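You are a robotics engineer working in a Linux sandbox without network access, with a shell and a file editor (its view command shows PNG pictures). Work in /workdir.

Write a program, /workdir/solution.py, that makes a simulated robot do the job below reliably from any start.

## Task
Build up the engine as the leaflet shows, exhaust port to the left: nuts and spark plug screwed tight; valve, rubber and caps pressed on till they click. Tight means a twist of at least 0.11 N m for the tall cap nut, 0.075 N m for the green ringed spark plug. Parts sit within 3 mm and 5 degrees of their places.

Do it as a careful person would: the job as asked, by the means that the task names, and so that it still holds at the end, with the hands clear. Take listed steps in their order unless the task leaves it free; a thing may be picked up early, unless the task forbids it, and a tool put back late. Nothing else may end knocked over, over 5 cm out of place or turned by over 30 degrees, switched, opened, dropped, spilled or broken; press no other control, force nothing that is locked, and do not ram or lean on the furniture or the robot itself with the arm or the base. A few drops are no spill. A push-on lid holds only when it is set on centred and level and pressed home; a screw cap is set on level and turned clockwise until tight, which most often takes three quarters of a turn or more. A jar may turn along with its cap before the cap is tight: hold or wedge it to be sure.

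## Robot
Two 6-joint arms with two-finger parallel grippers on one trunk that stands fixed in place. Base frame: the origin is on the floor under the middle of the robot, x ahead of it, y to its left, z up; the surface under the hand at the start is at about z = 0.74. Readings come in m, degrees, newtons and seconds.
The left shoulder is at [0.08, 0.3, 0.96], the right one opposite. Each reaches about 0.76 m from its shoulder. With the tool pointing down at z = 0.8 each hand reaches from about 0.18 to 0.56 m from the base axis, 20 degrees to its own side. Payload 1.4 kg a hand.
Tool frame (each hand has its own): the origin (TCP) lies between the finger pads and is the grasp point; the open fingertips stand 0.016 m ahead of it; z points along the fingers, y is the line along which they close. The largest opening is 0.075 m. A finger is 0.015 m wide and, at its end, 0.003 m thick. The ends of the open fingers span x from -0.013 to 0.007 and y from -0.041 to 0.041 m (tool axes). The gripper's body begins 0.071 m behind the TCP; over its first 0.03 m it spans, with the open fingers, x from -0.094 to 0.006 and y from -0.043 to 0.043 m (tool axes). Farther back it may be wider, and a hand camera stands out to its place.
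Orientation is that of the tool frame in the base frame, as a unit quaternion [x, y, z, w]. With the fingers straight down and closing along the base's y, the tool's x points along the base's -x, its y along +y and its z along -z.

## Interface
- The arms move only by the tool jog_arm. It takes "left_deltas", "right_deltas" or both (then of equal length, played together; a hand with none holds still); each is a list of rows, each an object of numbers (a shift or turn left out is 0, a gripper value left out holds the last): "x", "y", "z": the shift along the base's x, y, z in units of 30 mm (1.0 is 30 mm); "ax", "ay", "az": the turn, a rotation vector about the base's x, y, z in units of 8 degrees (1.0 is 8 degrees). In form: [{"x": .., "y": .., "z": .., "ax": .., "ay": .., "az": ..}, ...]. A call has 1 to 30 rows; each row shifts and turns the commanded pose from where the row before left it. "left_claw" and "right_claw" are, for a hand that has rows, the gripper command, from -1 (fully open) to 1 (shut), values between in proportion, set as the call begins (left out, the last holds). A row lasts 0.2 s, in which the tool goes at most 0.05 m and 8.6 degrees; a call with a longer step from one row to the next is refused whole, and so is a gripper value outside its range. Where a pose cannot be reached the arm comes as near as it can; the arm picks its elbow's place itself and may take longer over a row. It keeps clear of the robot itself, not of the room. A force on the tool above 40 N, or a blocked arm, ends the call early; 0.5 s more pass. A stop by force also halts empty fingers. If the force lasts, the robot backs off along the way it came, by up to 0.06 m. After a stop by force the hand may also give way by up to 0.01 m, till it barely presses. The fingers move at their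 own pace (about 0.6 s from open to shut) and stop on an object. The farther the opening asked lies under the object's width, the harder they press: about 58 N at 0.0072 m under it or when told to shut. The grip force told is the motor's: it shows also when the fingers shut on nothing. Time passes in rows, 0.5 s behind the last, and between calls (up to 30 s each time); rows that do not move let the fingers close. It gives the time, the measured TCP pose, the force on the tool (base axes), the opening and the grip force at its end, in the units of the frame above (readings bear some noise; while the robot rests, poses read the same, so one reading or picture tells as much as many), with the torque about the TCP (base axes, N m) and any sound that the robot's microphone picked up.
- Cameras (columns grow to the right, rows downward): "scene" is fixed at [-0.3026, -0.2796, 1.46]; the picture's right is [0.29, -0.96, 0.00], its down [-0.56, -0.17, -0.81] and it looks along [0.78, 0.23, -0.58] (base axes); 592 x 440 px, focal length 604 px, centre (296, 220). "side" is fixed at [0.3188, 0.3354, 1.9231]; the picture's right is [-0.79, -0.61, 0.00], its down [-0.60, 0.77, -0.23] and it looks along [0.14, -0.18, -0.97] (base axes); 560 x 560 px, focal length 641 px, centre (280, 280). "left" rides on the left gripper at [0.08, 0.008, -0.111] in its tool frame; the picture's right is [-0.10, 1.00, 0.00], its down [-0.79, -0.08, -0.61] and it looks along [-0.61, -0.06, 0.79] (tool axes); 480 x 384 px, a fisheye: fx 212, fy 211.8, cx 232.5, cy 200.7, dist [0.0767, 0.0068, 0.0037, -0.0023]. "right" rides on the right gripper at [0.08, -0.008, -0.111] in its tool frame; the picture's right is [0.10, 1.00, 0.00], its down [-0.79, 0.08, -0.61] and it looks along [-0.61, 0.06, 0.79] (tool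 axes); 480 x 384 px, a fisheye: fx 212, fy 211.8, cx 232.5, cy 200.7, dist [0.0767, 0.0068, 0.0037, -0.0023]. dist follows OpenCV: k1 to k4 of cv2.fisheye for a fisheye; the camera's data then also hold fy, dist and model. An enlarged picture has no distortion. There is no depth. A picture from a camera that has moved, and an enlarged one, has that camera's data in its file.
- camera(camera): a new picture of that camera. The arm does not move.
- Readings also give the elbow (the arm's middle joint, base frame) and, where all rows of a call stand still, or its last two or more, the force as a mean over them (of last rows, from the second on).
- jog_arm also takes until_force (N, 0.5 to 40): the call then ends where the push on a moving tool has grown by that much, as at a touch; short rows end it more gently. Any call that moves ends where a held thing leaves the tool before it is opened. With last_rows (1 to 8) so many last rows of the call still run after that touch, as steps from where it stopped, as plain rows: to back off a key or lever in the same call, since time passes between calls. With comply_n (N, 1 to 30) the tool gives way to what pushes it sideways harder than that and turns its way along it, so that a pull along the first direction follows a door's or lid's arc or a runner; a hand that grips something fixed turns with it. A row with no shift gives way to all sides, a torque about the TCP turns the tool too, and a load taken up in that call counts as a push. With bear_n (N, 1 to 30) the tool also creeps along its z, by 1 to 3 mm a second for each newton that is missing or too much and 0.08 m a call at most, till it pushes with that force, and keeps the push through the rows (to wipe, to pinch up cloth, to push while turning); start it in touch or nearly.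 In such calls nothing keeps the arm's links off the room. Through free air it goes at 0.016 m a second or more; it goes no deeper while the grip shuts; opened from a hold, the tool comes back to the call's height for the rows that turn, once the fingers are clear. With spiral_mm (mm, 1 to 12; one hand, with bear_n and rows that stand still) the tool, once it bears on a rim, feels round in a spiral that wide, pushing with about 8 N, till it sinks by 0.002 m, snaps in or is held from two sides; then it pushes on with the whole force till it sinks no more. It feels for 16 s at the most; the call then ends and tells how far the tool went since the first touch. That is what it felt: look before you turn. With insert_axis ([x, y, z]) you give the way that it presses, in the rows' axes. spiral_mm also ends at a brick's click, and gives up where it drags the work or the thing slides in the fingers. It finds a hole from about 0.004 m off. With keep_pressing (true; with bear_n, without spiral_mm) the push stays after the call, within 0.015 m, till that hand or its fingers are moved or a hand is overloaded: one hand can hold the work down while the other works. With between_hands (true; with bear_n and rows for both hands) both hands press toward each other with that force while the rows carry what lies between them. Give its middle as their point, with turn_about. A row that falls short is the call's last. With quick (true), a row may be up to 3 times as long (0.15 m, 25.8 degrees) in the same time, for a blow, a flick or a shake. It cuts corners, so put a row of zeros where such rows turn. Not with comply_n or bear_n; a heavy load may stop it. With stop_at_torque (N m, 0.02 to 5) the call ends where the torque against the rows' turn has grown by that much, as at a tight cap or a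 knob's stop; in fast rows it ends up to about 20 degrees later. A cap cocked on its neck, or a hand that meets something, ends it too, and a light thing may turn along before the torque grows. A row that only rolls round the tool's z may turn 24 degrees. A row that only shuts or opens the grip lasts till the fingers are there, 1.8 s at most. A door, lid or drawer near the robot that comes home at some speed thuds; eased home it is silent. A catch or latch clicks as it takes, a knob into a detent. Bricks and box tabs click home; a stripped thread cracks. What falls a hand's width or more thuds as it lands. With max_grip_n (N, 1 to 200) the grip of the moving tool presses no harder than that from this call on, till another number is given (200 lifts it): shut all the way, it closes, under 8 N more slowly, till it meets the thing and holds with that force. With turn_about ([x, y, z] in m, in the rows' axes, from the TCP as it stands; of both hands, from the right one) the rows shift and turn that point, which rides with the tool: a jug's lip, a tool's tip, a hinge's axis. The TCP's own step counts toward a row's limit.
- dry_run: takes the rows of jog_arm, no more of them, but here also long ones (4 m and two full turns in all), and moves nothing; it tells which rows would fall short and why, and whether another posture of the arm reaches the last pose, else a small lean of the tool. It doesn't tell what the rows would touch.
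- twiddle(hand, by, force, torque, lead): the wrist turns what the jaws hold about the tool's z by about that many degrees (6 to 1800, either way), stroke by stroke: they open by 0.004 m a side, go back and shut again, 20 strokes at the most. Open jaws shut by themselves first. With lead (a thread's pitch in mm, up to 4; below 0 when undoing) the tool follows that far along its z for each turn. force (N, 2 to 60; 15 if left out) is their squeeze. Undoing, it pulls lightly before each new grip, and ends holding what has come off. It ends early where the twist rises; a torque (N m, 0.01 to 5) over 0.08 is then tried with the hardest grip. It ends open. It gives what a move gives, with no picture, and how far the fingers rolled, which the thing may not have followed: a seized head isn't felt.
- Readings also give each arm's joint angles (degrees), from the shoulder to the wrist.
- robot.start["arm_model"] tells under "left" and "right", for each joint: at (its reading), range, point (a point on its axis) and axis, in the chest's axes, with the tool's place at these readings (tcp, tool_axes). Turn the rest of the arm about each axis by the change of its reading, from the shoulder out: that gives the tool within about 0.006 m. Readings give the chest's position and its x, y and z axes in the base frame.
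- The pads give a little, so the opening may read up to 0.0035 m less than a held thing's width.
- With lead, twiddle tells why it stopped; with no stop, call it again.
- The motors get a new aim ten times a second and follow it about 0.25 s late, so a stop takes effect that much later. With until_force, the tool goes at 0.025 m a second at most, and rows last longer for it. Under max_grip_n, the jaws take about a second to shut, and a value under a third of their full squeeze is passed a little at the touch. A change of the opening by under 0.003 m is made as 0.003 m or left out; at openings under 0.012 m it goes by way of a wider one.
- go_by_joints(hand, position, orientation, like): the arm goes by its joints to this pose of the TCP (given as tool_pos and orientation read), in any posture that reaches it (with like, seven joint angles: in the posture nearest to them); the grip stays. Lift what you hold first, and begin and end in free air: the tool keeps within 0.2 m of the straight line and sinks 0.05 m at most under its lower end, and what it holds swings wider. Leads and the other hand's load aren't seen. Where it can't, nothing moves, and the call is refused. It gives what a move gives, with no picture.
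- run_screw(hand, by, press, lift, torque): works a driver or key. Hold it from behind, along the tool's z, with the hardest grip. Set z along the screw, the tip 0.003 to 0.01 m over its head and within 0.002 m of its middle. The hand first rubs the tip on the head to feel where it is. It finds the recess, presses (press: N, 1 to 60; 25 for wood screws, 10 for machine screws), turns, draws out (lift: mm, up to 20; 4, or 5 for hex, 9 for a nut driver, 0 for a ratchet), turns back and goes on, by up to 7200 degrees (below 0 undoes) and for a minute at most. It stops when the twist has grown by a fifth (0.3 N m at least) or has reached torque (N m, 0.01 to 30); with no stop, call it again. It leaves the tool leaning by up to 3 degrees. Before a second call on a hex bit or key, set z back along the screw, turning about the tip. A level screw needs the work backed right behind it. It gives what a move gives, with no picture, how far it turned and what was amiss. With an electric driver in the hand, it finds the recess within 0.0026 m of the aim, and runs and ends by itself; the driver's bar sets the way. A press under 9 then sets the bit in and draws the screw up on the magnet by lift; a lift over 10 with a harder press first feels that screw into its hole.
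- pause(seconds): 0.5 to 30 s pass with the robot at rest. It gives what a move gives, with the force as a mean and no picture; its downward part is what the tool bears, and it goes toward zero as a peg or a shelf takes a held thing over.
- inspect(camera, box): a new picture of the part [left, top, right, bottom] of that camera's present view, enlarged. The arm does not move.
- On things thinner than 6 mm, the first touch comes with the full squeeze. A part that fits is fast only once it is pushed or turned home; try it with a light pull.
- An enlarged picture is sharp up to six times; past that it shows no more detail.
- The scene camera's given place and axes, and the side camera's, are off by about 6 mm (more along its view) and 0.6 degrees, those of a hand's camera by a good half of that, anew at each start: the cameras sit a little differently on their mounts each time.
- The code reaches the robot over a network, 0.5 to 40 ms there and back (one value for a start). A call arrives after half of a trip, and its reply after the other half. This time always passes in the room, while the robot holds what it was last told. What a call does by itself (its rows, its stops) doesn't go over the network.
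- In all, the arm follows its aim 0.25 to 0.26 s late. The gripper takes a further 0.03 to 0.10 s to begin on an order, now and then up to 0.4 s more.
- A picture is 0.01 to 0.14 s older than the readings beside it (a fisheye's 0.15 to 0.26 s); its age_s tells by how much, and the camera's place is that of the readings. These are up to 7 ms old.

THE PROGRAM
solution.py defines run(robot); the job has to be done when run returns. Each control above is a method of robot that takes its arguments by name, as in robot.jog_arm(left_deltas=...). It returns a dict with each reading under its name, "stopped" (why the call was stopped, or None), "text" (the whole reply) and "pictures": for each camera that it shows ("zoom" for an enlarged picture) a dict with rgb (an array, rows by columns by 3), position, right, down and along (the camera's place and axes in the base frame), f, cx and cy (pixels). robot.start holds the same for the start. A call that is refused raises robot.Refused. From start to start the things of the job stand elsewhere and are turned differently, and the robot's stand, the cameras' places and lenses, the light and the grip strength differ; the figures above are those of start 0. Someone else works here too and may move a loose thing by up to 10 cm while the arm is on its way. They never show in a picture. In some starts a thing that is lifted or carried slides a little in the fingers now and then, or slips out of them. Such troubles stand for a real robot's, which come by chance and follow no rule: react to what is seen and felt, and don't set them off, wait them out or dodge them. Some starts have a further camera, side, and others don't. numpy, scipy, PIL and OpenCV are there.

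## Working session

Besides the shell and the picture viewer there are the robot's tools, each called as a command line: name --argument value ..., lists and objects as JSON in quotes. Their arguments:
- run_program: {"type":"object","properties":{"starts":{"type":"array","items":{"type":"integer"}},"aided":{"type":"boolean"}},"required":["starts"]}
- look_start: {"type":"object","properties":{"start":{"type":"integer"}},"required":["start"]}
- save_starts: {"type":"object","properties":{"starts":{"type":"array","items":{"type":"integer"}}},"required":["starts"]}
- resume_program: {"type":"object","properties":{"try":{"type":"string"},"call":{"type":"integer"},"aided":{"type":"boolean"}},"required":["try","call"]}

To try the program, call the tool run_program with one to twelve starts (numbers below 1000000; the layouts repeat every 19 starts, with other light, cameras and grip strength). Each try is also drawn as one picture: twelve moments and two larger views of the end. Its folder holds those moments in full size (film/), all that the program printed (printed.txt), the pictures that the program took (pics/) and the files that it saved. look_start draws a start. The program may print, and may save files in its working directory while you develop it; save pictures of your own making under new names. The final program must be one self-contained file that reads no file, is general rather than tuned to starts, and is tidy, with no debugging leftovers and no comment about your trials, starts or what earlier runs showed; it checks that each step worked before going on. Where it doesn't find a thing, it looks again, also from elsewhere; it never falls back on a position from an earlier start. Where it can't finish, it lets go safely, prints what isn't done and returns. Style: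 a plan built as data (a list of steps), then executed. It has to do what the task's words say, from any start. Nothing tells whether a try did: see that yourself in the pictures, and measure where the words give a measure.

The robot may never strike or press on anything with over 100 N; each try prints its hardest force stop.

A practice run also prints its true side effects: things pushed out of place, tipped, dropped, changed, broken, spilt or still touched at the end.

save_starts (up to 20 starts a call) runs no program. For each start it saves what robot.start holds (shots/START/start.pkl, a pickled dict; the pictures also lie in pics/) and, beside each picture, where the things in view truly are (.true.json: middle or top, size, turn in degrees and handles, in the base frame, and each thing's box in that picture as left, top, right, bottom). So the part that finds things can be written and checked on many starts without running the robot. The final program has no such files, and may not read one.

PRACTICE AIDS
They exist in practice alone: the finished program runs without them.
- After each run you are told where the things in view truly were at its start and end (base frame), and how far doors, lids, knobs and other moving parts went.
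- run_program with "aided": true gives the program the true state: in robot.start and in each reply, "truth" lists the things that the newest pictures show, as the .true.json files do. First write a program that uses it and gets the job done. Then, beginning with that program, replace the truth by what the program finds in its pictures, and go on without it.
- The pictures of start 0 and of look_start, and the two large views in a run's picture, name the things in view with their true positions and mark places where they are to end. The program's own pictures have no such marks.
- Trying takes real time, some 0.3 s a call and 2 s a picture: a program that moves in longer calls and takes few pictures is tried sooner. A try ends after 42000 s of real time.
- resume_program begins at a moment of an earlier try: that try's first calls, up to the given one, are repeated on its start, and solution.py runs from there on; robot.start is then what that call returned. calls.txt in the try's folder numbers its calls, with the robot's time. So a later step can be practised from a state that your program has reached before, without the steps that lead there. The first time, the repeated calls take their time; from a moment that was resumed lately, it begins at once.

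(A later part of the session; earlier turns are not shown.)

```bash
cd /workdir; sed -n 1,300p src/g_parts.py
```

```text
# ---------------------------------------------------------------- the parts, and how they may be held

ANY_LEAN, ALL_ROUND, STEEP = range(-96, 102, 6), range(-176, 181, 8), range(-24, 66, 6)


def pinch(centre, across, width, reach, leans, cost=0.0):
    """Holds that close along a line through a part (mm), with the fingertips reaching so far past it.

    A lean is the tool's angle from the part's axis; above zero the hand's camera is on the low side."""
    holds = []
    for lean in leans:
        R = stance(heading(across) - math.pi / 2, lean * DEG)
        position = np.array(centre) - R @ [min(2.4 - 0.8 * reach, 0), 0, 16 - reach]
        holds.append((pose(position * MM, R), width * MM, cost))
    return holds


def round_pinch(height, width, reach, cost=0.0, leans=ANY_LEAN):
    return pinch((0, 0, height), Y, width, reach, leans, cost)


def end_pinch(length, reach):
    """Holds on the two ends of a part that lies."""
    middle = Z * length / 2
    return [(about(middle * MM, rot(X * way * math.pi / 2)) @ T, width, cost)
            for T, width, cost in pinch(middle, Y, length, reach, [0], 0.3) for way in (1, -1)]


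def blade_span(R, line, height):
    """Where a finger's two edges are along a level line, so high over its lowest corner, and that corner's z (mm)."""
    blade = np.array([(FINGER_EDGE, 0, -59), (FINGER_EDGE, 0, 16)] + [(x, 0, z) for z, x in FINGER[:, :2]]) @ R.T
    along, z = blade @ line, blade[:, 2]
    low = z.argmin()
    edges = slice(low, None, -1), slice(low, None)
    return [np.interp(z[low] + height, z[edge], along[edge]) for edge in edges], z[low]


def disc_pinch(width, depth, leans, cost):
    """Holds on the rim of a disc, with the fingers' lowest corner so deep under its lower face (mm)."""
    holds = []
    for lean in leans:
        R = stance(0.0, lean * DEG)
        ends, lowest = blade_span(R, X, depth + 1.25)
        holds.append((pose(np.array([-np.mean(ends), 0, -depth - lowest]) * MM, R), width * MM, cost))
    return holds


def fin_pinch(x, end):
    """Holds on the end of one of the head's fins, which stands at this x and reaches to this y (mm)."""
    return [(shifted(turn(Z, math.pi / 2) @ T, np.array([x, overlap - end, 0]) * MM), width, cost)
            for overlap, height, cost in ((11, 13.5, 0), (7, 13.5, 0.8), (11, 17, 1))
            for T, width, _ in disc_pinch(3, -height, range(30, 66, 3), 0)]


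def wall_pinch(bore, outside, top, depth, sides, leans, wedging=0.0):
    """Holds with one finger in a bore and one outside, their lowest corner so deep under the top (mm).

    The finger is a blade whose middle slants by 21 degrees; the further that is from upright, the more the bore's
    rim wedges it out."""
    holds = []
    for side, way, lean in itertools.product(sides, (1, -1), leans):
        out = compass(side * DEG)
        R = stance(heading(way * out) - math.pi / 2, lean * DEG)
        ends, lowest = blade_span(R, np.cross(out, Z), depth)
        inner = math.sqrt(bore ** 2 - ((ends[0] - ends[1]) / 2) ** 2)
        position = out * (inner + outside) / 2 - np.cross(out, Z) * np.mean(ends) + Z * (top - depth - lowest)
        slant = abs(lean - 21)
        holds.append((pose(position * MM, R), (outside - inner) * MM, slant / 60 + wedging * max(slant - 12, 0) ** 2))
    return holds


def gasket_pinch(bore, outside):
    """Holds on the wall of a gasket: deep ones for the rack, and shallow ones in case it lies on the bare bench."""
    shallow = wall_pinch(bore, outside, 0.75, 0, [0], range(-12, 40, 6))
    return wall_pinch(bore, outside, 0.75, 5.5, [0], STEEP) + [(T, width, 12 + cost) for T, width, cost in shallow]


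def tipped(shape, tilt, spin=0.0):
    """The pose of a shape that is spun, then tipped over by so many degrees, and set down on the origin."""
    R = rot(Y * tilt * DEG) @ rot(Z * spin * DEG)
    return pose([*-(R @ shape.middle)[:2], -(shape.corners @ R[2]).min()], R)


MARGINS = (7 * MM, 4.5 * MM, 3 * MM)


class Sort:
    """A sort of thing: its shape, how many turns about z leave it the same (0 if round), and its colours.

    It may lie in each of its rests (tilt and spin), or lean on something at one of its slants. With a lift,
    it may lie that much higher, on something that it hides. After each of its twin turns it looks much the same.
    If it lies in none of these ways, it is looked for at each of its tilts."""

    def __init__(self, name, shape, order, hues, count=1, rests=((0, 0),), slants=(), lift=0.0, twins=(),
                 tilts=range(12, 181, 12)):
        self.name, self.shape, self.order, self.hues, self.count, self.lift = name, shape, order, hues, count, lift
        self.rests = [tipped(shape, *rest) for rest in rests]
        self.twins = [about(shape.middle * Z, rot(np.array(twin) * DEG)) for twin in twins]
        self.slants, self.tilts = [tipped(shape, tilt, 30) for tilt in slants], tilts

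    def turned(self, rest, step):
        order = self.order if abs(rest[2, 2]) > 0.99 else 1
        return [turn(Z, yaw) @ rest for yaw in (np.arange(0, 2 * math.pi / order - 0.01, step) if order else [0.0])]


class Kind(Sort):
    """A sort of part. Its frame has z up as it sits in the engine, and the origin at its lower end.

    Its drags are holds that serve only to slide it over the bench. From its plain match on, a fit is beyond doubt;
    up to its faint match, it may be no more than the edges of its seat."""

    def __init__(self, name, shape, order, hues, holds, grip, weight=0.0, drags=(), plain=0.72, faint=0.62, **more):
        super().__init__(name, shape, order, hues, **more)
        self.grip, self.weight, self.plain, self.faint = grip, weight, plain, faint
        self.spins = poses_of(np.zeros(3), turns(2, np.arange(order or 24) * 2 * math.pi / (order or 24)))
        self.ups = np.vstack([(rest @ self.spins)[:, 2, :3] for rest in self.rests])
        self.holds, self.widths, self.costs = (np.array(column) for column in zip(*holds, *drags))
        self.drags = np.arange(len(self.holds)) >= len(holds)
        balls = hand_balls(self.widths.min() + 2 * MARGINS[-1])
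        ways = np.array([rot(X * a) @ (x, 0, z) for a in (-0.5, -0.1, 0.1, 0.5) for x, z in polygon(1.0, 72)])
        self.extremes = balls[np.unique((ways @ balls[:, :3].T + balls[:, 3]).argmax(1))]


GREY, YELLOW, WOOD = ["grey"], ["yellow", "wood"], ["wood"]
SLANTS, SLIGHT, UP_TO_LEVEL = (66, 78, 102, 114, 126), range(6, 31, 6), range(10, 91, 10)
QUARTERS, FLIP = [90 * Z, 180 * Z, 270 * Z], [180 * X]

BLOCK = Sort("block", block_shape(), 1, WOOD, twins=QUARTERS)
BOARD = Sort("board", board_shape(), 1, WOOD, twins=[180 * Z])
RACK = Sort("rack", rack_shape(), 2, WOOD)
LEAFLET = Sort("leaflet", leaflet_shape(), 1, GREY)

OIL_CAP = Kind("oil cap", oil_cap_shape(), 0, YELLOW,
               round_pinch(17, 26, 5, 0, ALL_ROUND) + round_pinch(14.5, 26, 3, 0.8, ALL_ROUND) + end_pinch(24.2, 3), 40,
               rests=[(0, 0), (180, 0), (90, 0), (62, 0)], twins=FLIP)
VALVE = Kind("valve", valve_shape(), 2, GREY,
             pinch((0, 0, 30.5), Y, 48, 4, ANY_LEAN) + pinch((0, 0, 30.5), X, 44, 4, ANY_LEAN, 0.3)
             + [hold for a in range(0, 180, 15) for hold in pinch((0, 0, 41), compass(a * DEG), 26, 3, STEEP, 0.5)],
             40, rests=[(0, 0), (52.4, 0), (72.9, 90), (180, 0)], twins=[90 * Z])
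RUBBER = Kind("rubber", rubber_shape(), 0, GREY,
              round_pinch(21, 36.7, 7) + round_pinch(15, 36.7, 3, 0.5, ALL_ROUND), 30,
              rests=[(0, 0), (180, 0), (90, 0)], twins=FLIP)
DOWEL = Kind("dowel", dowel_shape(), 0, GREY, round_pinch(10.5, 10, 4.5) + round_pinch(10, 10, 2, 0.6, ALL_ROUND)
             + end_pinch(16, 2), 40,
             count=2, rests=[(0, 0), (90, 0)], tilts=UP_TO_LEVEL)
BASE_GASKET = Kind("base gasket", gasket_shape(86, 26.6, 5.4, "green"), 4, ["green"],
                   gasket_pinch(26.6, 43), 20, plain=0.82, lift=0.014, tilts=SLIGHT)
BARREL = Kind("barrel", barrel_shape(True), 1, GREY,
              wall_pinch(21.2, 47, 74, 13.5, range(0, 360, 90), range(0, 61, 3), 0.04)
              + wall_pinch(21.2, 61.5, 74, 13.5, range(45, 360, 90), range(0, 61, 3), 0.04), 200, 6.3,
              twins=QUARTERS, tilts=SLIGHT)
HEAD_GASKET = Kind("head gasket", gasket_shape(80, 22, 4, "copper"), 4, ["copper"],
                   gasket_pinch(22, 40), 20, plain=0.86, faint=0.86, lift=0.014, tilts=SLIGHT)
HEAD = Kind("head", head_shape(), 2, GREY, pinch((0, 0, 27), X, 33.2, 9, STEEP), 200, 3.0, twins=[90 * Z], tilts=SLIGHT,
            drags=fin_pinch(0, 46) + fin_pinch(43, 40) + fin_pinch(-43, 40))
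WASHER = Kind("washer", washer_shape(), 0, YELLOW, disc_pinch(16, 3.5, STEEP, 0) + disc_pinch(16, 1.5, STEEP, 0.4)
              + disc_pinch(16, -0.4, STEEP, 1.2), 40, count=4, tilts=UP_TO_LEVEL[:5])
NUT = Kind("nut", nut_shape(), 0, GREY, round_pinch(19, 15, 3) + round_pinch(13, 15, 2.5, 0.5, ALL_ROUND)
           + round_pinch(6, 15, 2.5, 0.8, ALL_ROUND) + end_pinch(26, 2), 40,
           count=4, rests=[(0, 0), (90, 30)], slants=SLANTS, twins=FLIP)
PLUG = Kind("plug", plug_shape(), 0, GREY, round_pinch(46, 12, 4) + round_pinch(56, 12, 3, 0.6, ALL_ROUND)
            + round_pinch(24.5, 23, 3, 0.6, ALL_ROUND), 200,
            rests=[(90, 30), (98, 30)], slants=(0, 20, 40, *SLANTS))
PLUG_CAP = Kind("plug cap", plug_cap_shape(), 0, ["scarlet", "red"],
                round_pinch(27, 21, 5) + round_pinch(18, 21, 3, 0.5, ALL_ROUND) + end_pinch(46, 3), 40,
                rests=[(0, 0), (90, 0)], slants=SLANTS, twins=FLIP)

QUARTER_TURNS = poses_of(np.zeros(3), turns(2, np.arange(4) * math.pi / 2))
BARE_BARREL, PORT_HEIGHT = barrel_shape(False), 0.038
PORT_WALL = np.array([(-x, y, z) for x in range(51, 64, 3) for y, z in polygon(15, 30)]) * MM + PORT_HEIGHT * Z

# How a part is screwed: the fingers take it so high, reach so far past its axis and rise so far to clear it (mm),
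# open so wide and grip so hard; it sinks by its pitch at each turn, and it is tight when they feel this much more
# twist than before.
Thread = collections.namedtuple("Thread", "height reach rise opening grip pitch twist")
THREADS = {NUT: Thread(22, 3.5, 16, 0.026, 22, 1.05 * MM, 0.11), PLUG: Thread(48, 4, 28, 0.028, 30, 1.05 * MM, 0.09)}
STRIDE = 7.5 * DEG
PRESS_OPENINGS = {VALVE: 0.019, RUBBER: 0.028}
STRADDLE = 0.016
ATTEMPTS = 8


class Part(Body):
    fuzz = 0.8

    def __init__(self, kind, T):
        super().__init__(kind.name, kind.shape, T)
        self.kind, self.fitted, self.shunned, self.sure = kind, False, 0.0, True

    def place(self, T):
        self.T = T.copy() if self.parent is None else inv(self.parent.world()) @ T

    def over(self, T):
        """A pose for it, but spun as it is now if it is round."""
        return T if self.kind.order else pose(T[:3, 3], swing(self.world()[:3, 2], T[:3, 2]) @ self.world()[:3, :3])

    def spun_to(self, T):
        """Its pose in its parent's frame, but spun like another such pose if it is round."""
        return self.T if self.kind.order else pose(self.T[:3, 3], swing(T[:3, 2], self.T[:3, 2]) @ T[:3, :3])

    def spun(self, motions):
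        """These motions, and for a six-sided part also those that spin it."""
        T = self.world()
        spins = (0, 15, 30, 45) if self.kind in (NUT, PLUG) else (0,)
        return [motion @ about(T[:3, 3], rot(T[:3, 2] * a * DEG)) for motion in motions for a in spins]

    def rested(self, room, within=14 * DEG):
        """Its pose, but set down flat on what is under it if it nearly is."""
        ups = self.kind.ups @ self.T[:3, :3].T
        up = ups[ups[:, 2].argmax()]
        T = room.dropped(self.shape, about(self.centre(), swing(up, Z)) @ self.T)
        return T if angle(up, Z) < within and abs(apply(T, self.shape.middle) - self.centre())[2] < 6 * MM else self.T

    def hand_over(self, parent):
        self.T = self.world() if parent is None else inv(parent.world()) @ self.world()
        self.parent = parent


# ---------------------------------------------------------------- planning a move

HOVER = 0.035
REGRASP_COST = 2.5
SPAN = np.repeat([1, 0.04], 3)  # weights that make one length of a shift and a turn


def exit_way(T):
    """The most upward way in the plane of the fingers."""
    return unit(Z - T[..., 2:3, 1] * T[..., :3, 1])


def strain(q, room):
    """How awkward these postures are."""
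    wrist = 0.1 * (q[:, 5] / 1.5) ** 2 + 0.15 * (q[:, 4] - math.pi / 2) ** 2
    return np.where(room > 2 * DEG, 2 * np.exp(-np.maximum(room, 0) / (8 * DEG)) + wrist, np.inf)


def likeness(poses, T):
    """How much each of these poses is turned like another, from 0 to 1."""
    return np.exp(-np.sum((poses[:, :3, :3] - T[:3, :3]) ** 2, (1, 2)) / 0.6)


def skews_by(yaws, rolls):
    return np.array([about(0.012 * Z, rot(np.array([a, 0, b]) * DEG)) for a in yaws for b in rolls])


STRAIGHT, ASKEW = skews_by([0], [0]), skews_by(range(-45, 46, 15), range(-30, 31, 15))


class Station:
    """The ways in which one arm can hold a part at one pose, and what each costs.

    With skews, the fingers may close askew, so that the part has to turn to them. If the arm has the part
    already, that hold is the only one."""

    def __init__(self, arm, part, T, rise=HOVER, taking=True, extra=None, skews=STRAIGHT, dragging=False):
        self.arm, self.part, self.kind, self.T, self.rise, self.taking = arm, part, part.kind, T, rise, taking
        kind = part.kind
        self.holds, self.widths, self.leeway = kind.holds, kind.widths, 0.0
        costs = np.where(kind.drags == dragging, kind.costs + part.shunned, np.inf)
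        if arm.load is part:
            self.holds, self.widths, costs, self.leeway = inv(part.T)[None], [arm.opening + MM], np.zeros(1), 1.0 * MM
        self.spins, self.skews = np.repeat(kind.spins, len(skews), 0), np.tile(skews, (len(kind.spins), 1, 1))
        self.askew = np.linalg.norm(rotvec(self.skews[:, :3, :3]), axis=1)
        self.costs, self.openings = np.full((2, len(self.holds), len(self.spins)), [[[np.inf]], [[0.0]]])
        for chunk in np.array_split(np.arange(len(self.holds)), self.costs.size // 10000 + 1):
            poses = self.tool(chunk[:, None], np.arange(len(self.spins)))
            low = (poses[..., 2, :3] @ kind.extremes[:, :3].T - kind.extremes[:, 3]).min(-1)
            low += poses[..., 2, 3] - TABLE + self.leeway
            able = (low > 0) & (np.abs(poses[..., 2, 1]) < 0.66) & (costs[chunk, None] < np.inf)
            poses, (holds, spins) = poses[able], np.nonzero(able)
            q, room = arm.linkage.readings(poses)
            room = np.minimum(room, arm.linkage.readings(shifted(poses, rise * exit_way(poses)))[1])
            cost = strain(q, room) + np.exp(-low[able] / (1.5 * MM)) + 6 * poses[:, 2, 1] ** 2
            self.costs[chunk[holds], spins] = cost + (0 if extra is None else extra(arm, poses))
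        self.costs += costs[:, None] / 2 + self.askew / (12 * DEG)

    def tool(self, hold, spin):
        """The hand's pose in a hold, with the part at one of its spins."""
        return self.T @ self.spins[spin] @ self.holds[hold] @ self.skews[spin]

    def screen(self):
        """Rule out at once the holds in which the hand is plainly inside something."""
        for hold, width in enumerate(self.widths):
            able = np.flatnonzero(np.isfinite(self.costs[hold]))
            balls = hand_balls(width + 2 * MARGINS[-1])
            balls = carried(self.tool(hold, able), np.vstack([balls[:-len(PALM_BALLS):5], balls[-len(PALM_BALLS):]]))
            self.costs[hold, able[self.arm.room.touching(balls, [self.part])]] = np.inf
        return self

    def check(self, hold, spin):
        """Add what the things round about cost."""
        T, best, askew = self.tool(hold, spin), np.inf, self.askew[spin] > 0
        rise = self.rise * exit_way(T)
        path = self.arm.linkage.readings(np.array([shifted(T, k * rise) for k in (0, 0.3, 1)]))[0]
        shut = min(self.arm.room.clearance(carried(T, hand_balls(self.widths[hold])), [self.part], table=False),
                   self.arm.apart(path, self.arm.other.home) - 0.005)
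        for margin in (11 * MM,) * int(askew) + MARGINS if self.taking else MARGINS[-1:]:
            opening = min(self.widths[hold] + 2 * margin, MOST_OPEN)
            balls, skip = carried(T, hand_balls(opening)), [] if askew else [self.part]
            least = min(shut, self.arm.clearance(path, opening, skip, table=False)) + self.leeway
```

```bash
cd /workdir/runs; cat ../dev/seg.sh; for d in 081_* 084_* 086_*; do f=$d/log.txt; [ -f $f ] || f=$(ls $d/*.txt | grep -v -e printed -e calls | head -1); grep -H -A2 'landed' $f | cut -c1-200; done 2>/dev/null | head -80
```

```text
seg () 
{ 
    awk -v a=$2 -v b=$3 '{n=$1+0; if($1=="CK")n=$3; if(n>0)c=n} c>=a&&c<=b' ${RUN:-069}_start$1/log.txt | grep -v "step\|settle" | cut -c1-170
}
081_start101/log.txt:113 landed [ 1.06 -2.66 20.12 -1.54  0.67 -0.22]
081_start101/log.txt-114 settle [-1.65 -1.01 -0.51  0.07 -0.04 -0.02]
081_start101/log.txt-115    step right [-0.11  0.33  0.    0.    0.    0.93] share [1.83 1.31  nan  nan  nan 0.61] boost [1.7  1.15 1.15 1.15 1.15 1.15] friction [-0.26  0.97  0.    0.    0.    0.75]
--
081_start101/log.txt:150 landed [ 1.91 -0.23 19.81 -1.58  0.71  0.6 ]
081_start101/log.txt-151 settle [-2.84 -0.94 -1.14  0.02  0.08 -0.09]
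081_start101/log.txt-152    step right [0.08 0.61 0.   0.   0.   1.41] share [-1.89  1.54   nan   nan   nan  0.75] boost [1.7  1.15 1.15 1.15 1.15 1.15] friction [0.25 1.   0.   0.   0.   0.76]
081_start96/log.txt:2274 landed [ 0.13  0.94 10.38 -0.85 -0.58  0.55]
081_start96/log.txt-2275 settle [-0.73 -1.58 -0.58 -0.07  0.05 -0.04]
081_start96/log.txt-2276    step right [-0.16  0.17  0.    0.    0.    0.89] share [1.52 0.59  nan  nan  nan 0.7 ] boost [1.7  1.15 1.15 1.15 1.15 1.15] friction [-0.23  1.27  0.    0.    0.    0.61]
084_start111/log.txt:1609 landed [-5.37 -1.01  7.75  0.35  0.49 -0.23]
084_start111/log.txt-1610 settle [ 3.61 -2.78  2.14 -0.24 -0.2   0.15]
084_start111/log.txt-1611    step left [ 0.23  0.   -0.71  0.    0.    0.  ] share [0.33  nan 1.4   nan  nan  nan] boost [1.7  1.15 1.15 1.15 1.15 1.15] friction [ 0.33  0.   -1.03  0.    0.    0.  ]
086_start131/log.txt:781 landed [ 3.97 -0.7   8.56 -0.23 -1.21 -0.15]
086_start131/log.txt-782 settle [ 1.45 -0.49  1.7  -0.04 -0.13 -0.1 ]
086_start131/log.txt-783    step left [ 0.    0.    0.   -0.51  0.    0.  ] share [ nan  nan  nan 0.34  nan  nan] boost [1.7  1.15 1.15 1.15 1.15 1.15] friction [ 0.    0.    0.   -1.36  0.    0.  ]
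086_start139/log.txt:111 landed [ 1.8  -2.2  19.93 -1.67  0.43  0.06]
086_start139/log.txt-112 settle [-1.5  -0.27 -2.18  0.02  0.04  0.02]
086_start139/log.txt-113    step right [ 0.12  0.73  0.    0.    0.   -0.63] share [1.09 1.1   nan  nan  nan 0.66] boost [1.7  1.15 1.15 1.15 1.15 1.15] friction [ 0.32  1.04  0.    0.    0.   -0.82]
```

```bash
cd /workdir/runs; . ../dev/seg.sh; awk '{n=$1+0; if(n>0)c=n} c>=100&&c<=175' 086_start139/log.txt | grep -v "step" | cut -c1-150 | head -90; echo ======; awk '{n=$1+0; if(n>0)c=n} c>=105&&c<=200' 081_start101/log.txt | grep -v "step" | cut -c1-150 | head -90
```

```text
100 look at oil cap (array([-1.17, -1.89, -0.02, -0.06, -0.17, -1.51]), 1.24)
100 plan oil cap 7.38 [('right', 'hold 67 lean -15', 'skew 15', 32, ([0.14, -0.01, 0.08], 1.0))]
105 level [ 2.84 -0.45 -0.97  0.04 -0.21  0.14]
106 examine oil cap 0.98 [ 1.39  1.07 -0.14 -0.23 -0.09 -5.99]
108 examine oil cap 0.96 [ 0.09 -0.    0.1   0.1  -0.15 -5.98]
110 examine oil cap 0.88 [ 0.73  0.59 -0.66  0.22  0.13 -0.37]
111 landed [ 1.8  -2.2  19.93 -1.67  0.43  0.06]
112 settle [-1.5  -0.27 -2.18  0.02  0.04  0.02]
113 settle [ 0.42  0.22  0.1   0.09 -0.22 -0.17]
114 settle [ -2.66  -0.17 -19.94   0.6   -0.2    0.09]
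116 settle [ -6.17  -0.69 -23.16   1.07   0.03  -0.36]
117 settle [ -3.99  -0.6  -20.61   0.94  -0.1   -0.17]
118 settle [ -2.39   0.32 -19.96   1.06  -0.5   -0.13]
120 settle [ -5.95  -1.83 -23.41   0.97  -0.25  -0.13]
121 settle [ -3.43  -0.2  -20.66   0.37   0.53  -0.1 ]
123 settle [ -5.34  -0.9  -23.01   0.39   0.49  -0.1 ]
124 settle [ -5.05  -1.19 -20.51   0.89  -0.48   0.16]
126 settle [ -6.03  -1.38 -23.61   0.71  -0.12   0.18]
128 grip 0.00 of 26.00 33.30 [16.7   3.69 16.93 -3.37 -2.97  1.24]
oil cap: the fingers have missed the oil cap
CK call 130 t 188 cpu 51 trouble
137 look at oil cap (array([-0.83,  0.09,  0.05,  0.06,  0.15,  0.02]), 1.25)
137 plan oil cap 8.29 [('right', 'hold 67 lean -15', 'skew 15', 32, ([0.14, -0.01, 0.08], 1.0))]
141 level [-0.18 -0.19 -0.11  0.03 -0.14  0.07]
142 examine oil cap 0.98 [  0.18  -0.56  -0.41   0.14  -0.07 -11.98]
144 examine oil cap 0.96 [-0.48 -0.29  0.23 -0.23 -0.18  0.  ]
146 examine oil cap 0.83 [ 0.27  0.51  0.26 -0.05 -0.02 -6.03]
147 settle [ 0.27 -0.12 -1.16 -0.08 -0.12 -0.  ]
148 settle [ 0.44  0.08  1.13 -0.15 -0.24 -0.39]
149 settle [ 0.2  -0.14  1.   -0.14 -0.16 -0.24]
150 grip 26.80 of 26.00 34.10 [-0.81 -0.01 -1.08  0.37  0.44  0.75]
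152 load oil cap 0.41 201 [-0.21 -0.5  -0.81  0.83  0.31 -0.06] opening 26.80
153 load oil cap 0.49 208 [ 0.38 -1.03 -0.91  2.46  2.67 -0.49] opening 26.80
156 load oil cap 0.43 206 [-0.05 -0.19 -0.55  0.73  2.19 -0.17] opening 26.80
157 load oil cap 0.53 197 [ -3.19  -1.42  -1.13   6.06 -10.39   0.99] opening 26.80
158 level [0. 0. 0. 0. 0. 0.]
160 put down False [-2.51 -0.28  1.94  0.24  0.58  0.08]
170 look at oil cap (array([ -0.55,  -3.86,   0.29,   0.1 ,   0.39, 168.67]), 1.22)
170 plan oil cap 1.44 [('right', 'hold 24 lean 16', 'skew 0', 40, ([0.14, -0.01, 0.08], 1.0))]
174 level [0. 0. 0. 0. 0. 0.]
175 examine oil cap 0.90 [ 1.38  0.55  1.22 -0.31  0.22 -0.01]
======
107 level [ 3.29  1.33 -0.64  0.24 -0.31  0.3 ]
108 examine oil cap 0.96 [ 0.6   2.75  0.2  -0.12 -0.1  -5.97]
110 examine oil cap 0.91 [-0.02 -0.5  -0.25 -0.   -0.07 -0.01]
112 examine oil cap 0.85 [ 0.58 -0.02 -0.78  0.01  0.08 -6.05]
113 landed [ 1.06 -2.66 20.12 -1.54  0.67 -0.22]
114 settle [-1.65 -1.01 -0.51  0.07 -0.04 -0.02]
115 settle [-1.07 -0.72  0.04  0.1  -0.16  0.27]
116 settle [-0.68 -0.21 -0.15  0.16 -0.14  0.6 ]
117 settle [ -3.82  -0.56 -20.73   0.72  -0.08  -0.04]
119 settle [ -5.87  -0.82 -23.39   0.7   -0.02   0.01]
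120 settle [ -3.34  -0.01 -20.51   0.78  -0.17  -0.02]
122 settle [ -6.44  -0.96 -23.75   0.86  -0.33  -0.02]
123 settle [ -4.46  -0.46 -21.29   0.87  -0.36  -0.03]
124 settle [ -2.73   0.65 -19.95   0.75  -0.06  -0.04]
126 settle [ -5.78  -1.35 -23.35   0.68   0.14  -0.04]
127 settle [ -3.79  -0.12 -20.23   1.05  -0.91   0.05]
129 settle [ -6.82  -0.02 -23.69   1.37  -0.31  -0.52]
131 grip 0.00 of 26.00 43.90 [17.29  2.99 17.09 -0.67 -4.55  1.34]
oil cap: the fingers have missed the oil cap
CK call 133 t 189 cpu 50 trouble
140 look at oil cap (array([-1.22,  0.12,  0.05,  0.24,  0.32, -0.05]), 1.26)
140 plan oil cap 8.71 [('right', 'hold 22 lean 15', 'skew 15', 32, [0.14, -0.01, 0.08], 1.0)]
144 level [ 0.75  0.59  0.13  0.14 -0.34  0.  ]
145 examine oil cap 0.96 [ 2.16  1.96 -0.2   0.17 -0.53  0.12]
147 examine oil cap 0.89 [-0.75 -1.16  0.3  -0.14 -0.09 -0.01]
149 examine oil cap 0.85 [ 0.55 -0.19 -0.27 -0.04 -0.02  0.02]
150 landed [ 1.91 -0.23 19.81 -1.58  0.71  0.6 ]
151 settle [-2.84 -0.94 -1.14  0.02  0.08 -0.09]
152 settle [-0.2   0.14  0.47  0.19 -0.21  0.34]
153 settle [ -3.61   0.83 -20.21   0.56  -0.2    0.18]
155 settle [ -6.14   0.   -23.16   0.63  -0.04   0.03]
156 settle [ -3.04  -0.63 -19.75   0.91  -0.17  -0.21]
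158 settle [ -6.12  -1.01 -23.09   0.92  -0.09  -0.19]
159 settle [ -3.66  -0.69 -20.21   0.9   -0.23  -0.15]
161 settle [ -6.18  -1.65 -23.16   0.95  -0.14  -0.25]
162 settle [ -4.41  -0.79 -21.06   0.88  -0.2   -0.16]
163 settle [ -4.5   -0.7  -20.97   0.85  -0.22  -0.15]
164 settle [ -4.64  -0.77 -21.18   0.82  -0.21  -0.12]
166 grip 0.00 of 26.00 17.40 [17.56  4.81 17.38 -1.5  -2.53  0.79]
oil cap: the fingers have missed the oil cap
CK call 168 t 240 cpu 60 trouble
175 look at oil cap (array([-1.57, -0.55,  0.05,  0.01,  0.59,  0.08]), 1.26)
175 plan oil cap 9.62 [('right', 'hold 22 lean 15', 'skew 15', 32, [0.14, -0.01, 0.08], 1.0)]
179 level [-0.06 -0.15 -0.1   0.04 -0.2  -0.01]
180 examine oil cap 0.98 [ 1.86  1.72 -0.16  0.19 -0.63  0.03]
182 examine oil cap 0.88 [-0.64 -1.48  0.14 -0.26 -0.09 -0.01]
184 examine oil cap 0.74 [-0.68 -0.12  0.82 -0.09  0.13 -5.99]
185 settle [ 0.52 -0.26 -0.08 -0.07 -0.02  0.1 ]
186 grip 26.90 of 26.00 34.50 [-0.3   0.06 -0.01  0.13 -0.03 -0.27]
188 load oil cap 0.38 201 [ 0.76 -0.6  -0.23  0.03 -0.06 -0.  ] opening 26.90
189 load oil cap 0.46 203 [ 1.58 -1.13 -0.73  1.7   2.17 -0.22] opening 26.90
192 load oil cap 0.43 195 [-1.9  -1.21 -0.41  4.14 -9.25  0.78] opening 26.90
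193 load oil cap 0.52 194 [ -1.65  -1.58  -1.24   5.22 -10.09   1.02] opening 26.90
194 level [0. 0. 0. 0. 0. 0.]
196 put down False [-5.19 -0.41  4.    0.28  0.58 -0.22]
```

```bash
cd /workdir/runs; . ../dev/seg.sh; grep -n "does not go on" 086_start126/log.txt 086_start141/log.txt | head; RUN=086 seg 126 1270 1420 | grep -v "line up\|^[0-9]* off\|lock\|sink\|shake" | head -90
```

```text
086_start126/log.txt:1069:nut: the nut does not go on
086_start126/log.txt:1195:nut: the nut does not go on
086_start141/log.txt:818:nut: the nut does not go on
086_start141/log.txt:946:nut: the nut does not go on
1272 look at nut (array([ 1.37, -0.08,  0.18,  1.82,  0.1 , -0.19]), 1.19)
1272 plan nut 7.81 [('left', 'hold 124 lean -90', 'skew 0', 40, ([-0.31, 0.0, 0.01], -0.0)), ('left', 'hold 26 lean 60', 'skew 0', 29, ([-0.03, -0.03, 0.18], 1.0))]
1276 level [ 0.05  0.32 -0.93  0.03  0.02 -0.11]
1277 examine nut 0.97 [ 0.96  0.08  0.88  0.2  -0.1   0.05]
1279 examine nut 0.97 [-0.55  0.41  0.44  0.49  0.56  0.21]
1281 examine nut 0.96 [0.11 0.34 0.77 0.45 0.27 0.16]
1285 grip 25.50 of 26.00 33.20 [ 0.02  0.37 -0.42 -0.52 -0.07  0.41]
1287 load nut 0.97 172 [ 0.18 -0.34 -0.18  0.86  0.32  0.61] opening 25.50
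1290 load nut 0.97 172 [-0.07 -0.03  0.17  0.13 -0.04  0.06] opening 25.50
1291 level [ 0.21 -0.01  0.32  0.   -0.04 -0.01]
1293 put down True [-1.84  0.54  2.73 -0.39  0.08 -0.06]
1303 look at nut (array([  14.69,  -20.01,   -0.03, -109.82,  -63.74,  127.5 ]), 1.05)
1303 plan nut 3.08 [('left', 'hold 26 lean 60', 'skew 0', 29, ([-0.03, -0.03, 0.18], 1.0))]
1307 level [ 1.05 -0.03 -0.4  -0.01 -0.06  0.05]
1308 examine nut 0.81 [ 1.75 -0.92  0.87 -1.47 -1.01  0.13]
1310 examine nut 0.80 [-0.71  0.09  1.28 -0.68 -0.36 -0.22]
1312 examine nut 0.81 [-0.39  0.28  0.42  0.99  0.62  0.16]
1323 grip 14.00 of 15.00 31.30 [ 0.86 -0.5   0.9  -0.3  -0.3   0.35]
1325 load nut 0.72 223 [ 1.53 -0.1  -1.09  0.11  3.58  0.06] opening 14.00
1326 load nut 0.74 223 [ 1.51 -0.1  -0.98  0.02  3.67  0.09] opening 14.00
1329 load nut 0.76 223 [-0.    0.01  0.02 -0.    0.04  0.06] opening 14.00
1331 watched True
1334 load nut 0.77 223 [-0.02 -0.04  0.09  0.04 -0.01 -0.  ] opening 14.00
1336 triangulate [0.69 0.78 0.78 0.69 0.68 0.78] [ 1.    1.49 -0.42  4.9  -3.35  0.23]
1365 lowered [ 1.76  3.12  1.45  0.36 -0.05 -0.  ]
1370 load nut 0.78 223 [ 1.14  0.08 -0.98 -0.02  5.04  0.52] opening 14.00
1372 triangulate [0.73 0.8  0.8  0.72 0.8  0.72] [ 0.11  0.27 -0.48  5.08 -3.21  0.03]
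1385 lowered [ 1.14  3.48  1.37 -0.1   0.57  0.  ]
1390 load nut 0.78 223 [ 0.98  0.07 -0.85  0.11  4.42  0.63] opening 14.00
1392 triangulate [0.76 0.85 0.85 0.75 0.85 0.85] [ 0.46  0.78 -0.54  5.01 -3.03 -0.18]
1413 lowered [1.96 3.47 1.35 0.21 0.29 0.  ]
1418 load nut 0.79 223 [ 1.25  0.16 -1.32 -0.36  4.52  0.28] opening 14.00
1420 triangulate [0.77 0.86 0.86 0.76 0.77 0.86] [ 0.75  1.23  0.43  4.49 -2.63 -0.12]
```

```bash
cd /workdir/runs; . ../dev/seg.sh; grep -n "^head\|^barrel" 086_start141/log.txt 086_start136/log.txt; grep -n "CK" 086_start141/log.txt | sed -n 1,40p
```

```text
086_start141/log.txt:480:head: the left arm did not get through
086_start141/log.txt:491:head: the left arm cannot reach
086_start141/log.txt:493:head: the left arm was stopped: stopped in row 23 (left hand): the arm was blocked; the commanded pose is now the measured one
086_start136/log.txt:351:barrel: the right arm did not get through
1:CK call 126 t 129 cpu 52 surveyed
60:CK call 208 t 232 cpu 59 placed oil cap
64:CK call 210 t 232 cpu 59 done 1 oil cap
115:CK call 284 t 305 cpu 67 placed valve
119:CK call 286 t 305 cpu 67 done 2 valve
171:CK call 354 t 385 cpu 72 placed rubber
175:CK call 356 t 385 cpu 72 done 3 rubber
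207:CK call 406 t 446 cpu 76 placed dowel
211:CK call 408 t 446 cpu 77 done 4 dowel
245:CK call 460 t 510 cpu 81 placed dowel
249:CK call 462 t 510 cpu 82 done 5 dowel
295:CK call 527 t 577 cpu 89 placed base gasket
299:CK call 529 t 577 cpu 89 done 6 base gasket
391:CK call 645 t 741 cpu 172 placed barrel
395:CK call 647 t 741 cpu 173 done 7 barrel
459:CK call 742 t 864 cpu 180 placed head gasket
463:CK call 744 t 864 cpu 181 done 8 head gasket
481:CK call 772 t 907 cpu 183 trouble
492:CK call 784 t 926 cpu 195 trouble
494:CK call 787 t 938 cpu 195 trouble
524:CK call 827 t 971 cpu 202 placed head
528:CK call 829 t 971 cpu 203 done 9 head
557:CK call 876 t 1029 cpu 212 placed washer
563:CK call 883 t 1038 cpu 213 done 10 washer
600:CK call 936 t 1098 cpu 228 placed washer
604:CK call 938 t 1098 cpu 228 done 11 washer
645:CK call 997 t 1162 cpu 244 placed washer
649:CK call 999 t 1162 cpu 244 done 12 washer
690:CK call 1058 t 1221 cpu 253 placed washer
696:CK call 1065 t 1232 cpu 254 done 13 washer
700:CK call 1068 t 1234 cpu 254 done 14 washer
819:CK call 1231 t 1389 cpu 285 trouble
947:CK call 1380 t 1490 cpu 310 trouble
1003:CK call 1455 t 1581 cpu 320 placed nut
1139:CK call 1588 t 1891 cpu 324 done 15 nut
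1143:CK call 1592 t 1893 cpu 324 done 16 washer
1215:CK call 1691 t 2030 cpu 344 placed nut
1356:CK call 1825 t 2338 cpu 348 done 17 nut
1360:CK call 1829 t 2341 cpu 348 done 18 washer
1408:CK call 1900 t 2462 cpu 387 placed nut
```

```bash
cd /workdir/runs; . ../dev/seg.sh; sed -n 463,528p 086_start141/log.txt | grep -v step | cut -c1-190; echo; sed -n 325,375p 086_start136/log.txt | grep -v step | cut -c1-190; sed -n 770,790p 086_start141/calls.txt | cut -c1-220
```

```text
CK call 744 t 864 cpu 181 done 8 head gasket
752 look at head (array([   0.  ,    0.06,   -0.03,    0.55,    0.22, -179.93]), 1.06)
752 plan head 1.92 [('left', 'hold 12 lean 48', 'skew 0', 47, ([-0.0, -0.0, 0.16], 1.0))]
756 level [ 1.33 -0.23  0.37 -0.15 -0.31 -0.01]
757 examine head 0.72 [-2.19 -1.07  0.55  0.07 -0.19  0.17]
759 examine head 0.66 [-0.44 -0.6  -0.08  0.05  0.11 -0.25]
761 examine head 0.73 [ 0.19 -1.12  0.33 -0.22 -0.01 -0.08]
762 settle [ 0.14 -0.94 -2.57  0.04  0.02 -0.05]
763 settle [-1.   -0.72  0.08 -0.37  0.03  0.08]
764 settle [-1.5  -1.14 -0.02 -0.38 -0.06 -0.05]
765 settle [-0.79 -0.22 -0.22 -0.36 -0.31 -0.26]
766 grip 34.90 of 33.20 53.10 [0.93 0.22 0.31 1.05 0.89 0.82]
768 load head 0.73 350 [-0.01  0.02  0.32 -0.2  -0.02 -0.12] opening 34.90
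771 load head 0.73 350 [ 4.02 -0.31  2.86  0.15  0.44 -0.93] opening 34.70
head: the left arm did not get through
CK call 772 t 907 cpu 183 trouble
774 load head 0.71 350 [-0.06  0.01  0.19 -0.03  0.03 -0.06] opening 34.70
775 load head 0.73 350 [-0.1  -0.    0.27 -0.07  0.06 -0.04] opening 34.70
775 hunt 239 0.76 [-0.03 -0.02  0.12  0.03  0.05  0.03]
777 load head 0.74 350 [ 0.01  0.05 -0.09 -0.09 -0.1   0.01] opening 34.70
779 watched True
780 lock left [0.52 0.52 0.83] [ 0.77 -3.75  2.66 -0.09 -0.01 -0.2 ]
781 lock right [0.92] [ 0.77 -0.47 -0.58  0.55  0.04  0.18]
782 load head 0.73 350 [-0.03 -0.05  0.02  0.07  0.01 -0.03] opening 34.70
784 triangulate [0.74 0.72 0.72 0.73 0.73 0.72] [ 0.17  0.   -0.12  0.01  0.06 -0.05]
head: the left arm cannot reach
CK call 784 t 926 cpu 195 trouble
head: the left arm was stopped: stopped in row 23 (left hand): the arm was blocked; the commanded pose is now the measured one
CK call 787 t 938 cpu 195 trouble
789 load head 0.73 350 [ 0.18  0.07 -0.44 -0.17 -0.03 -0.07] opening 34.70
792 load head 0.73 350 [-0.1  -0.07  0.13  0.14 -0.06  0.06] opening 34.70
795 watched True
796 lock left [0.6  0.83] [-2.56  2.17 -2.53 -0.17  0.09 -0.21]
797 lock right [0.93] [ 0.08  0.16 -0.13  0.06  0.01  0.02]
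798 load head 0.74 350 [-0.03  0.01  0.01 -0.02 -0.01 -0.01] opening 34.70
800 triangulate [0.74 0.72 0.72 0.72 0.71 0.71] [ 0.19  0.02 -0.13  0.09  0.06 -0.01]
804 lock left [0.82] [ 0.36 -0.68 -0.57  0.05  0.25 -0.13]
804 line up [  0.74   0.88 350.   331.  ] marks [0.93 0.91 0.81] [-0.22 -0.06 -0.06] [-0.11 -0.15  0.08] part [ 0.21 -0.01 -0.61  0.16 -0.13 -0.15]
804 off [2.19 1.06] height 4.22 [-0.57 -0.44  0.43]
808 lock left [0.82] [0.54 0.88 0.32 0.03 0.07 0.12]
808 line up [  0.73   0.88 350.   325.  ] marks [0.94 0.92 0.82] [-0.05  0.   -0.11] [-0.27 -0.12  0.01] part [ 0.02 -0.   -0.06  0.01 -0.03 -0.02]
808 off [-1.39 -2.2 ] height 4.26 [-0.11 -0.44 -0.5 ]
812 lock left [0.82] [ 0.17 -0.23 -0.14  0.05  0.06  0.01]
812 line up [  0.74   0.89 350.   325.  ] marks [0.94 0.93 0.83] [-0.06  0.01 -0.04] [-0.   -0.26  0.19] part [ 0.01  0.01 -0.02 -0.03  0.02  0.  ]
812 off [-0.43 -0.81] height 3.95 [ 0.17 -0.74 -0.26]
816 lock left [0.82] [-0.16 -0.15  0.2  -0.03  0.   -0.03]
816 line up [  0.74   0.89 350.   331.  ] marks [0.93 0.92 0.82] [-0.02  0.05 -0.01] [-0.01 -0.15  0.16] part [ 0.03 -0.01  0.    0.    0.02  0.01]
816 off [0.24 0.25] height 3.68 [ 0.44 -0.98  0.01]
817   sink 10.68 short -1.97
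820 lock left [0.77 0.77 0.44 0.77] [-0.52 -0.22  0.57  0.01  0.01 -0.02]
820 line up [  0.75   0.87 350.   330.  ] marks [0.86 0.91 0.76] [ 0.01  0.14 -0.1 ] [ 0.04 -0.17  0.17] part [-0.21 -0.02  0.53 -0.06  0.07  0.07]
820 lowered [-0.51  0.26 -8.54  0.34  1.52 -0.02]
824 lock left [0.82] [ 0.38  0.14 -0.43  0.32 -0.07  0.08]
824 line up [  0.73   0.8  350.   350.  ] marks [0.8  0.91 0.82] [-0.02  0.03 -0.02] [-0.02 -0.16  0.35] part [-0.01 -0.02 -0.21  0.07 -0.23 -0.05]
824 bed [ 0.62  0.84  0.06 -0.28 -0.12 -0.05]
CK call 827 t 971 cpu 202 placed head
828 lock left [0.78] [-0.86  0.04  0.85 -0.21 -0.26 -0.12]
829 locate head [0.67 0.48 0.4  0.4 ] [ 0.42  0.85  0.04  0.01 -0.1  -0.08]
829 standing 0.09 False
CK call 829 t 971 cpu 203 done 9 head

539 settle [ 0.98 -1.52  2.55 -0.27 -0.02 -0.16]
540 settle [-0.66 -0.18  0.65 -0.09 -0.1  -0.51]
541 grip 28.00 of 28.16 56.30 [ 0.9  -0.47 -0.53  0.18  0.21  1.5 ]
543 load barrel 0.93 350 [-0.81 -0.01  0.32 -0.94 -0.6  -1.47] opening 28.00
546 load barrel 0.92 350 [-0.03  0.17  0.22 -0.13  0.01 -0.04] opening 28.00
547 level [ 0.47  0.99  1.57 -0.22 -0.07 -0.  ]
549 put down True [ 5.51  1.47  3.75 -0.3  -1.    0.41]
559 look at barrel (array([-2.48, -0.42,  0.19,  0.04,  0.04,  0.29]), 1.21)
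559 port [ 0.   -0.5  -0.9  -1.09]
559 port [ 0.   -1.62 -1.56 -1.09]
559 plan barrel 5.01 [('right', 'hold 77 lean 42', 'skew 0', 42, ([0.0, -0.0, 0.08], 1.0))]
565 level [-1.42  0.29  1.23 -0.22 -0.06  0.17]
566 examine barrel 0.95 [-1.71 -0.45  0.   -0.21  0.16  0.07]
568 examine barrel 0.93 [-1.22  1.74  0.47 -0.05 -0.04  0.16]
569 settle [0.27 0.12 8.51 0.   0.01 0.01]
570 settle [ -3.6   -2.77 -12.77  -0.27   0.31  -0.  ]
571 settle [ 1.13  0.75  8.09  0.06 -0.06  0.05]
572 settle [-0.1   0.23 -1.05 -0.01  0.16 -0.01]
573 grip 28.30 of 28.40 56.20 [-0.71 -0.14  1.01 -0.1  -0.39  0.15]
575 load barrel 0.42 350 [ -4.56  -0.43   7.31   1.22 -10.6    0.43] opening 27.30
576 load barrel 0.54 350 [-16.03  -1.75  17.21   1.72 -19.16   0.97] opening 27.30
576 hunt 32 0.86 [-14.03  -3.65  15.37   5.57 -14.71   1.69]
barrel: the right arm did not get through
CK call 578 t 714 cpu 162 trouble
580 load barrel 0.90 350 [-6.55 -0.99  4.68  1.1  -5.67  0.09] opening 26.90
582 load barrel 0.93 350 [-1.37 -0.05  1.08  0.19 -1.01  0.21] opening 26.90
583 level [ 1.43 -1.61 -0.33 -0.05 -0.13 -0.08]
585 put down False [ 1.08 -2.6   0.37 -0.09 -0.5  -0.09]
595 look at barrel (array([-1.24, -0.07,  0.06, -0.26,  0.18, -0.13]), 1.3)
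595 port [ 0.   -0.25 -1.25 -1.12]
595 port [ 0.65 -0.87 -2.46 -1.21]
595 plan barrel 0.40 [('right', 'hold 135 lean 27', 'skew 0', 42, ([-0.0, 0.0, 0.08], 1.0))]
599 level [ 0.25  1.02  0.94  0.27 -0.06  0.  ]
600 examine barrel 0.95 [ 0.46  0.76  1.02 -0.2   0.04 -0.03]
602 examine barrel 0.91 [ 0.01  0.86  0.14  0.08 -0.16  0.04]
604 examine barrel 0.93 [-0.03 -0.14 -0.35 -0.   -0.03 -0.04]
605 settle [-0.09 -1.44 -2.83  0.01  0.06 -0.13]
606 settle [ 0.25 -0.81 -1.38  0.11  0.19 -0.5 ]
607 settle [-1.1  -0.37 -1.82  0.09  0.23 -0.16]
608 settle [-0.1  -0.6  -0.83  0.06  0.16 -0.15]
609 grip 27.30 of 28.04 55.90 [-0.16  0.72  0.53 -0.03 -0.39  0.23]
611 load barrel 0.95 350 [-0.28 -0.28 -0.52 -0.2   0.1  -0.56] opening 27.30
614 load barrel 0.90 350 [-0.02 -0.05  0.05  0.03  0.02  0.02] opening 27.30
616 watched True
770 905.7 s jog_arm
771 905.7 s inspect
772 907.3 s jog_arm
773 908.5 s jog_arm
774 908.5 s inspect
775 908.6 s inspect
776 919.9 s jog_arm
777 919.9 s inspect
778 925.1 s jog_arm
779 925.8 s jog_arm
780 925.8 s inspect
781 926.3 s inspect
782 926.5 s inspect
783 926.6 s inspect
784 926.7 s inspect
785 928.3 s jog_arm
786 932.7 s jog_arm
787 938.5 s jog_arm
788 939.8 s jog_arm
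789 939.9 s inspect
790 940.8 s go_by_joints
```

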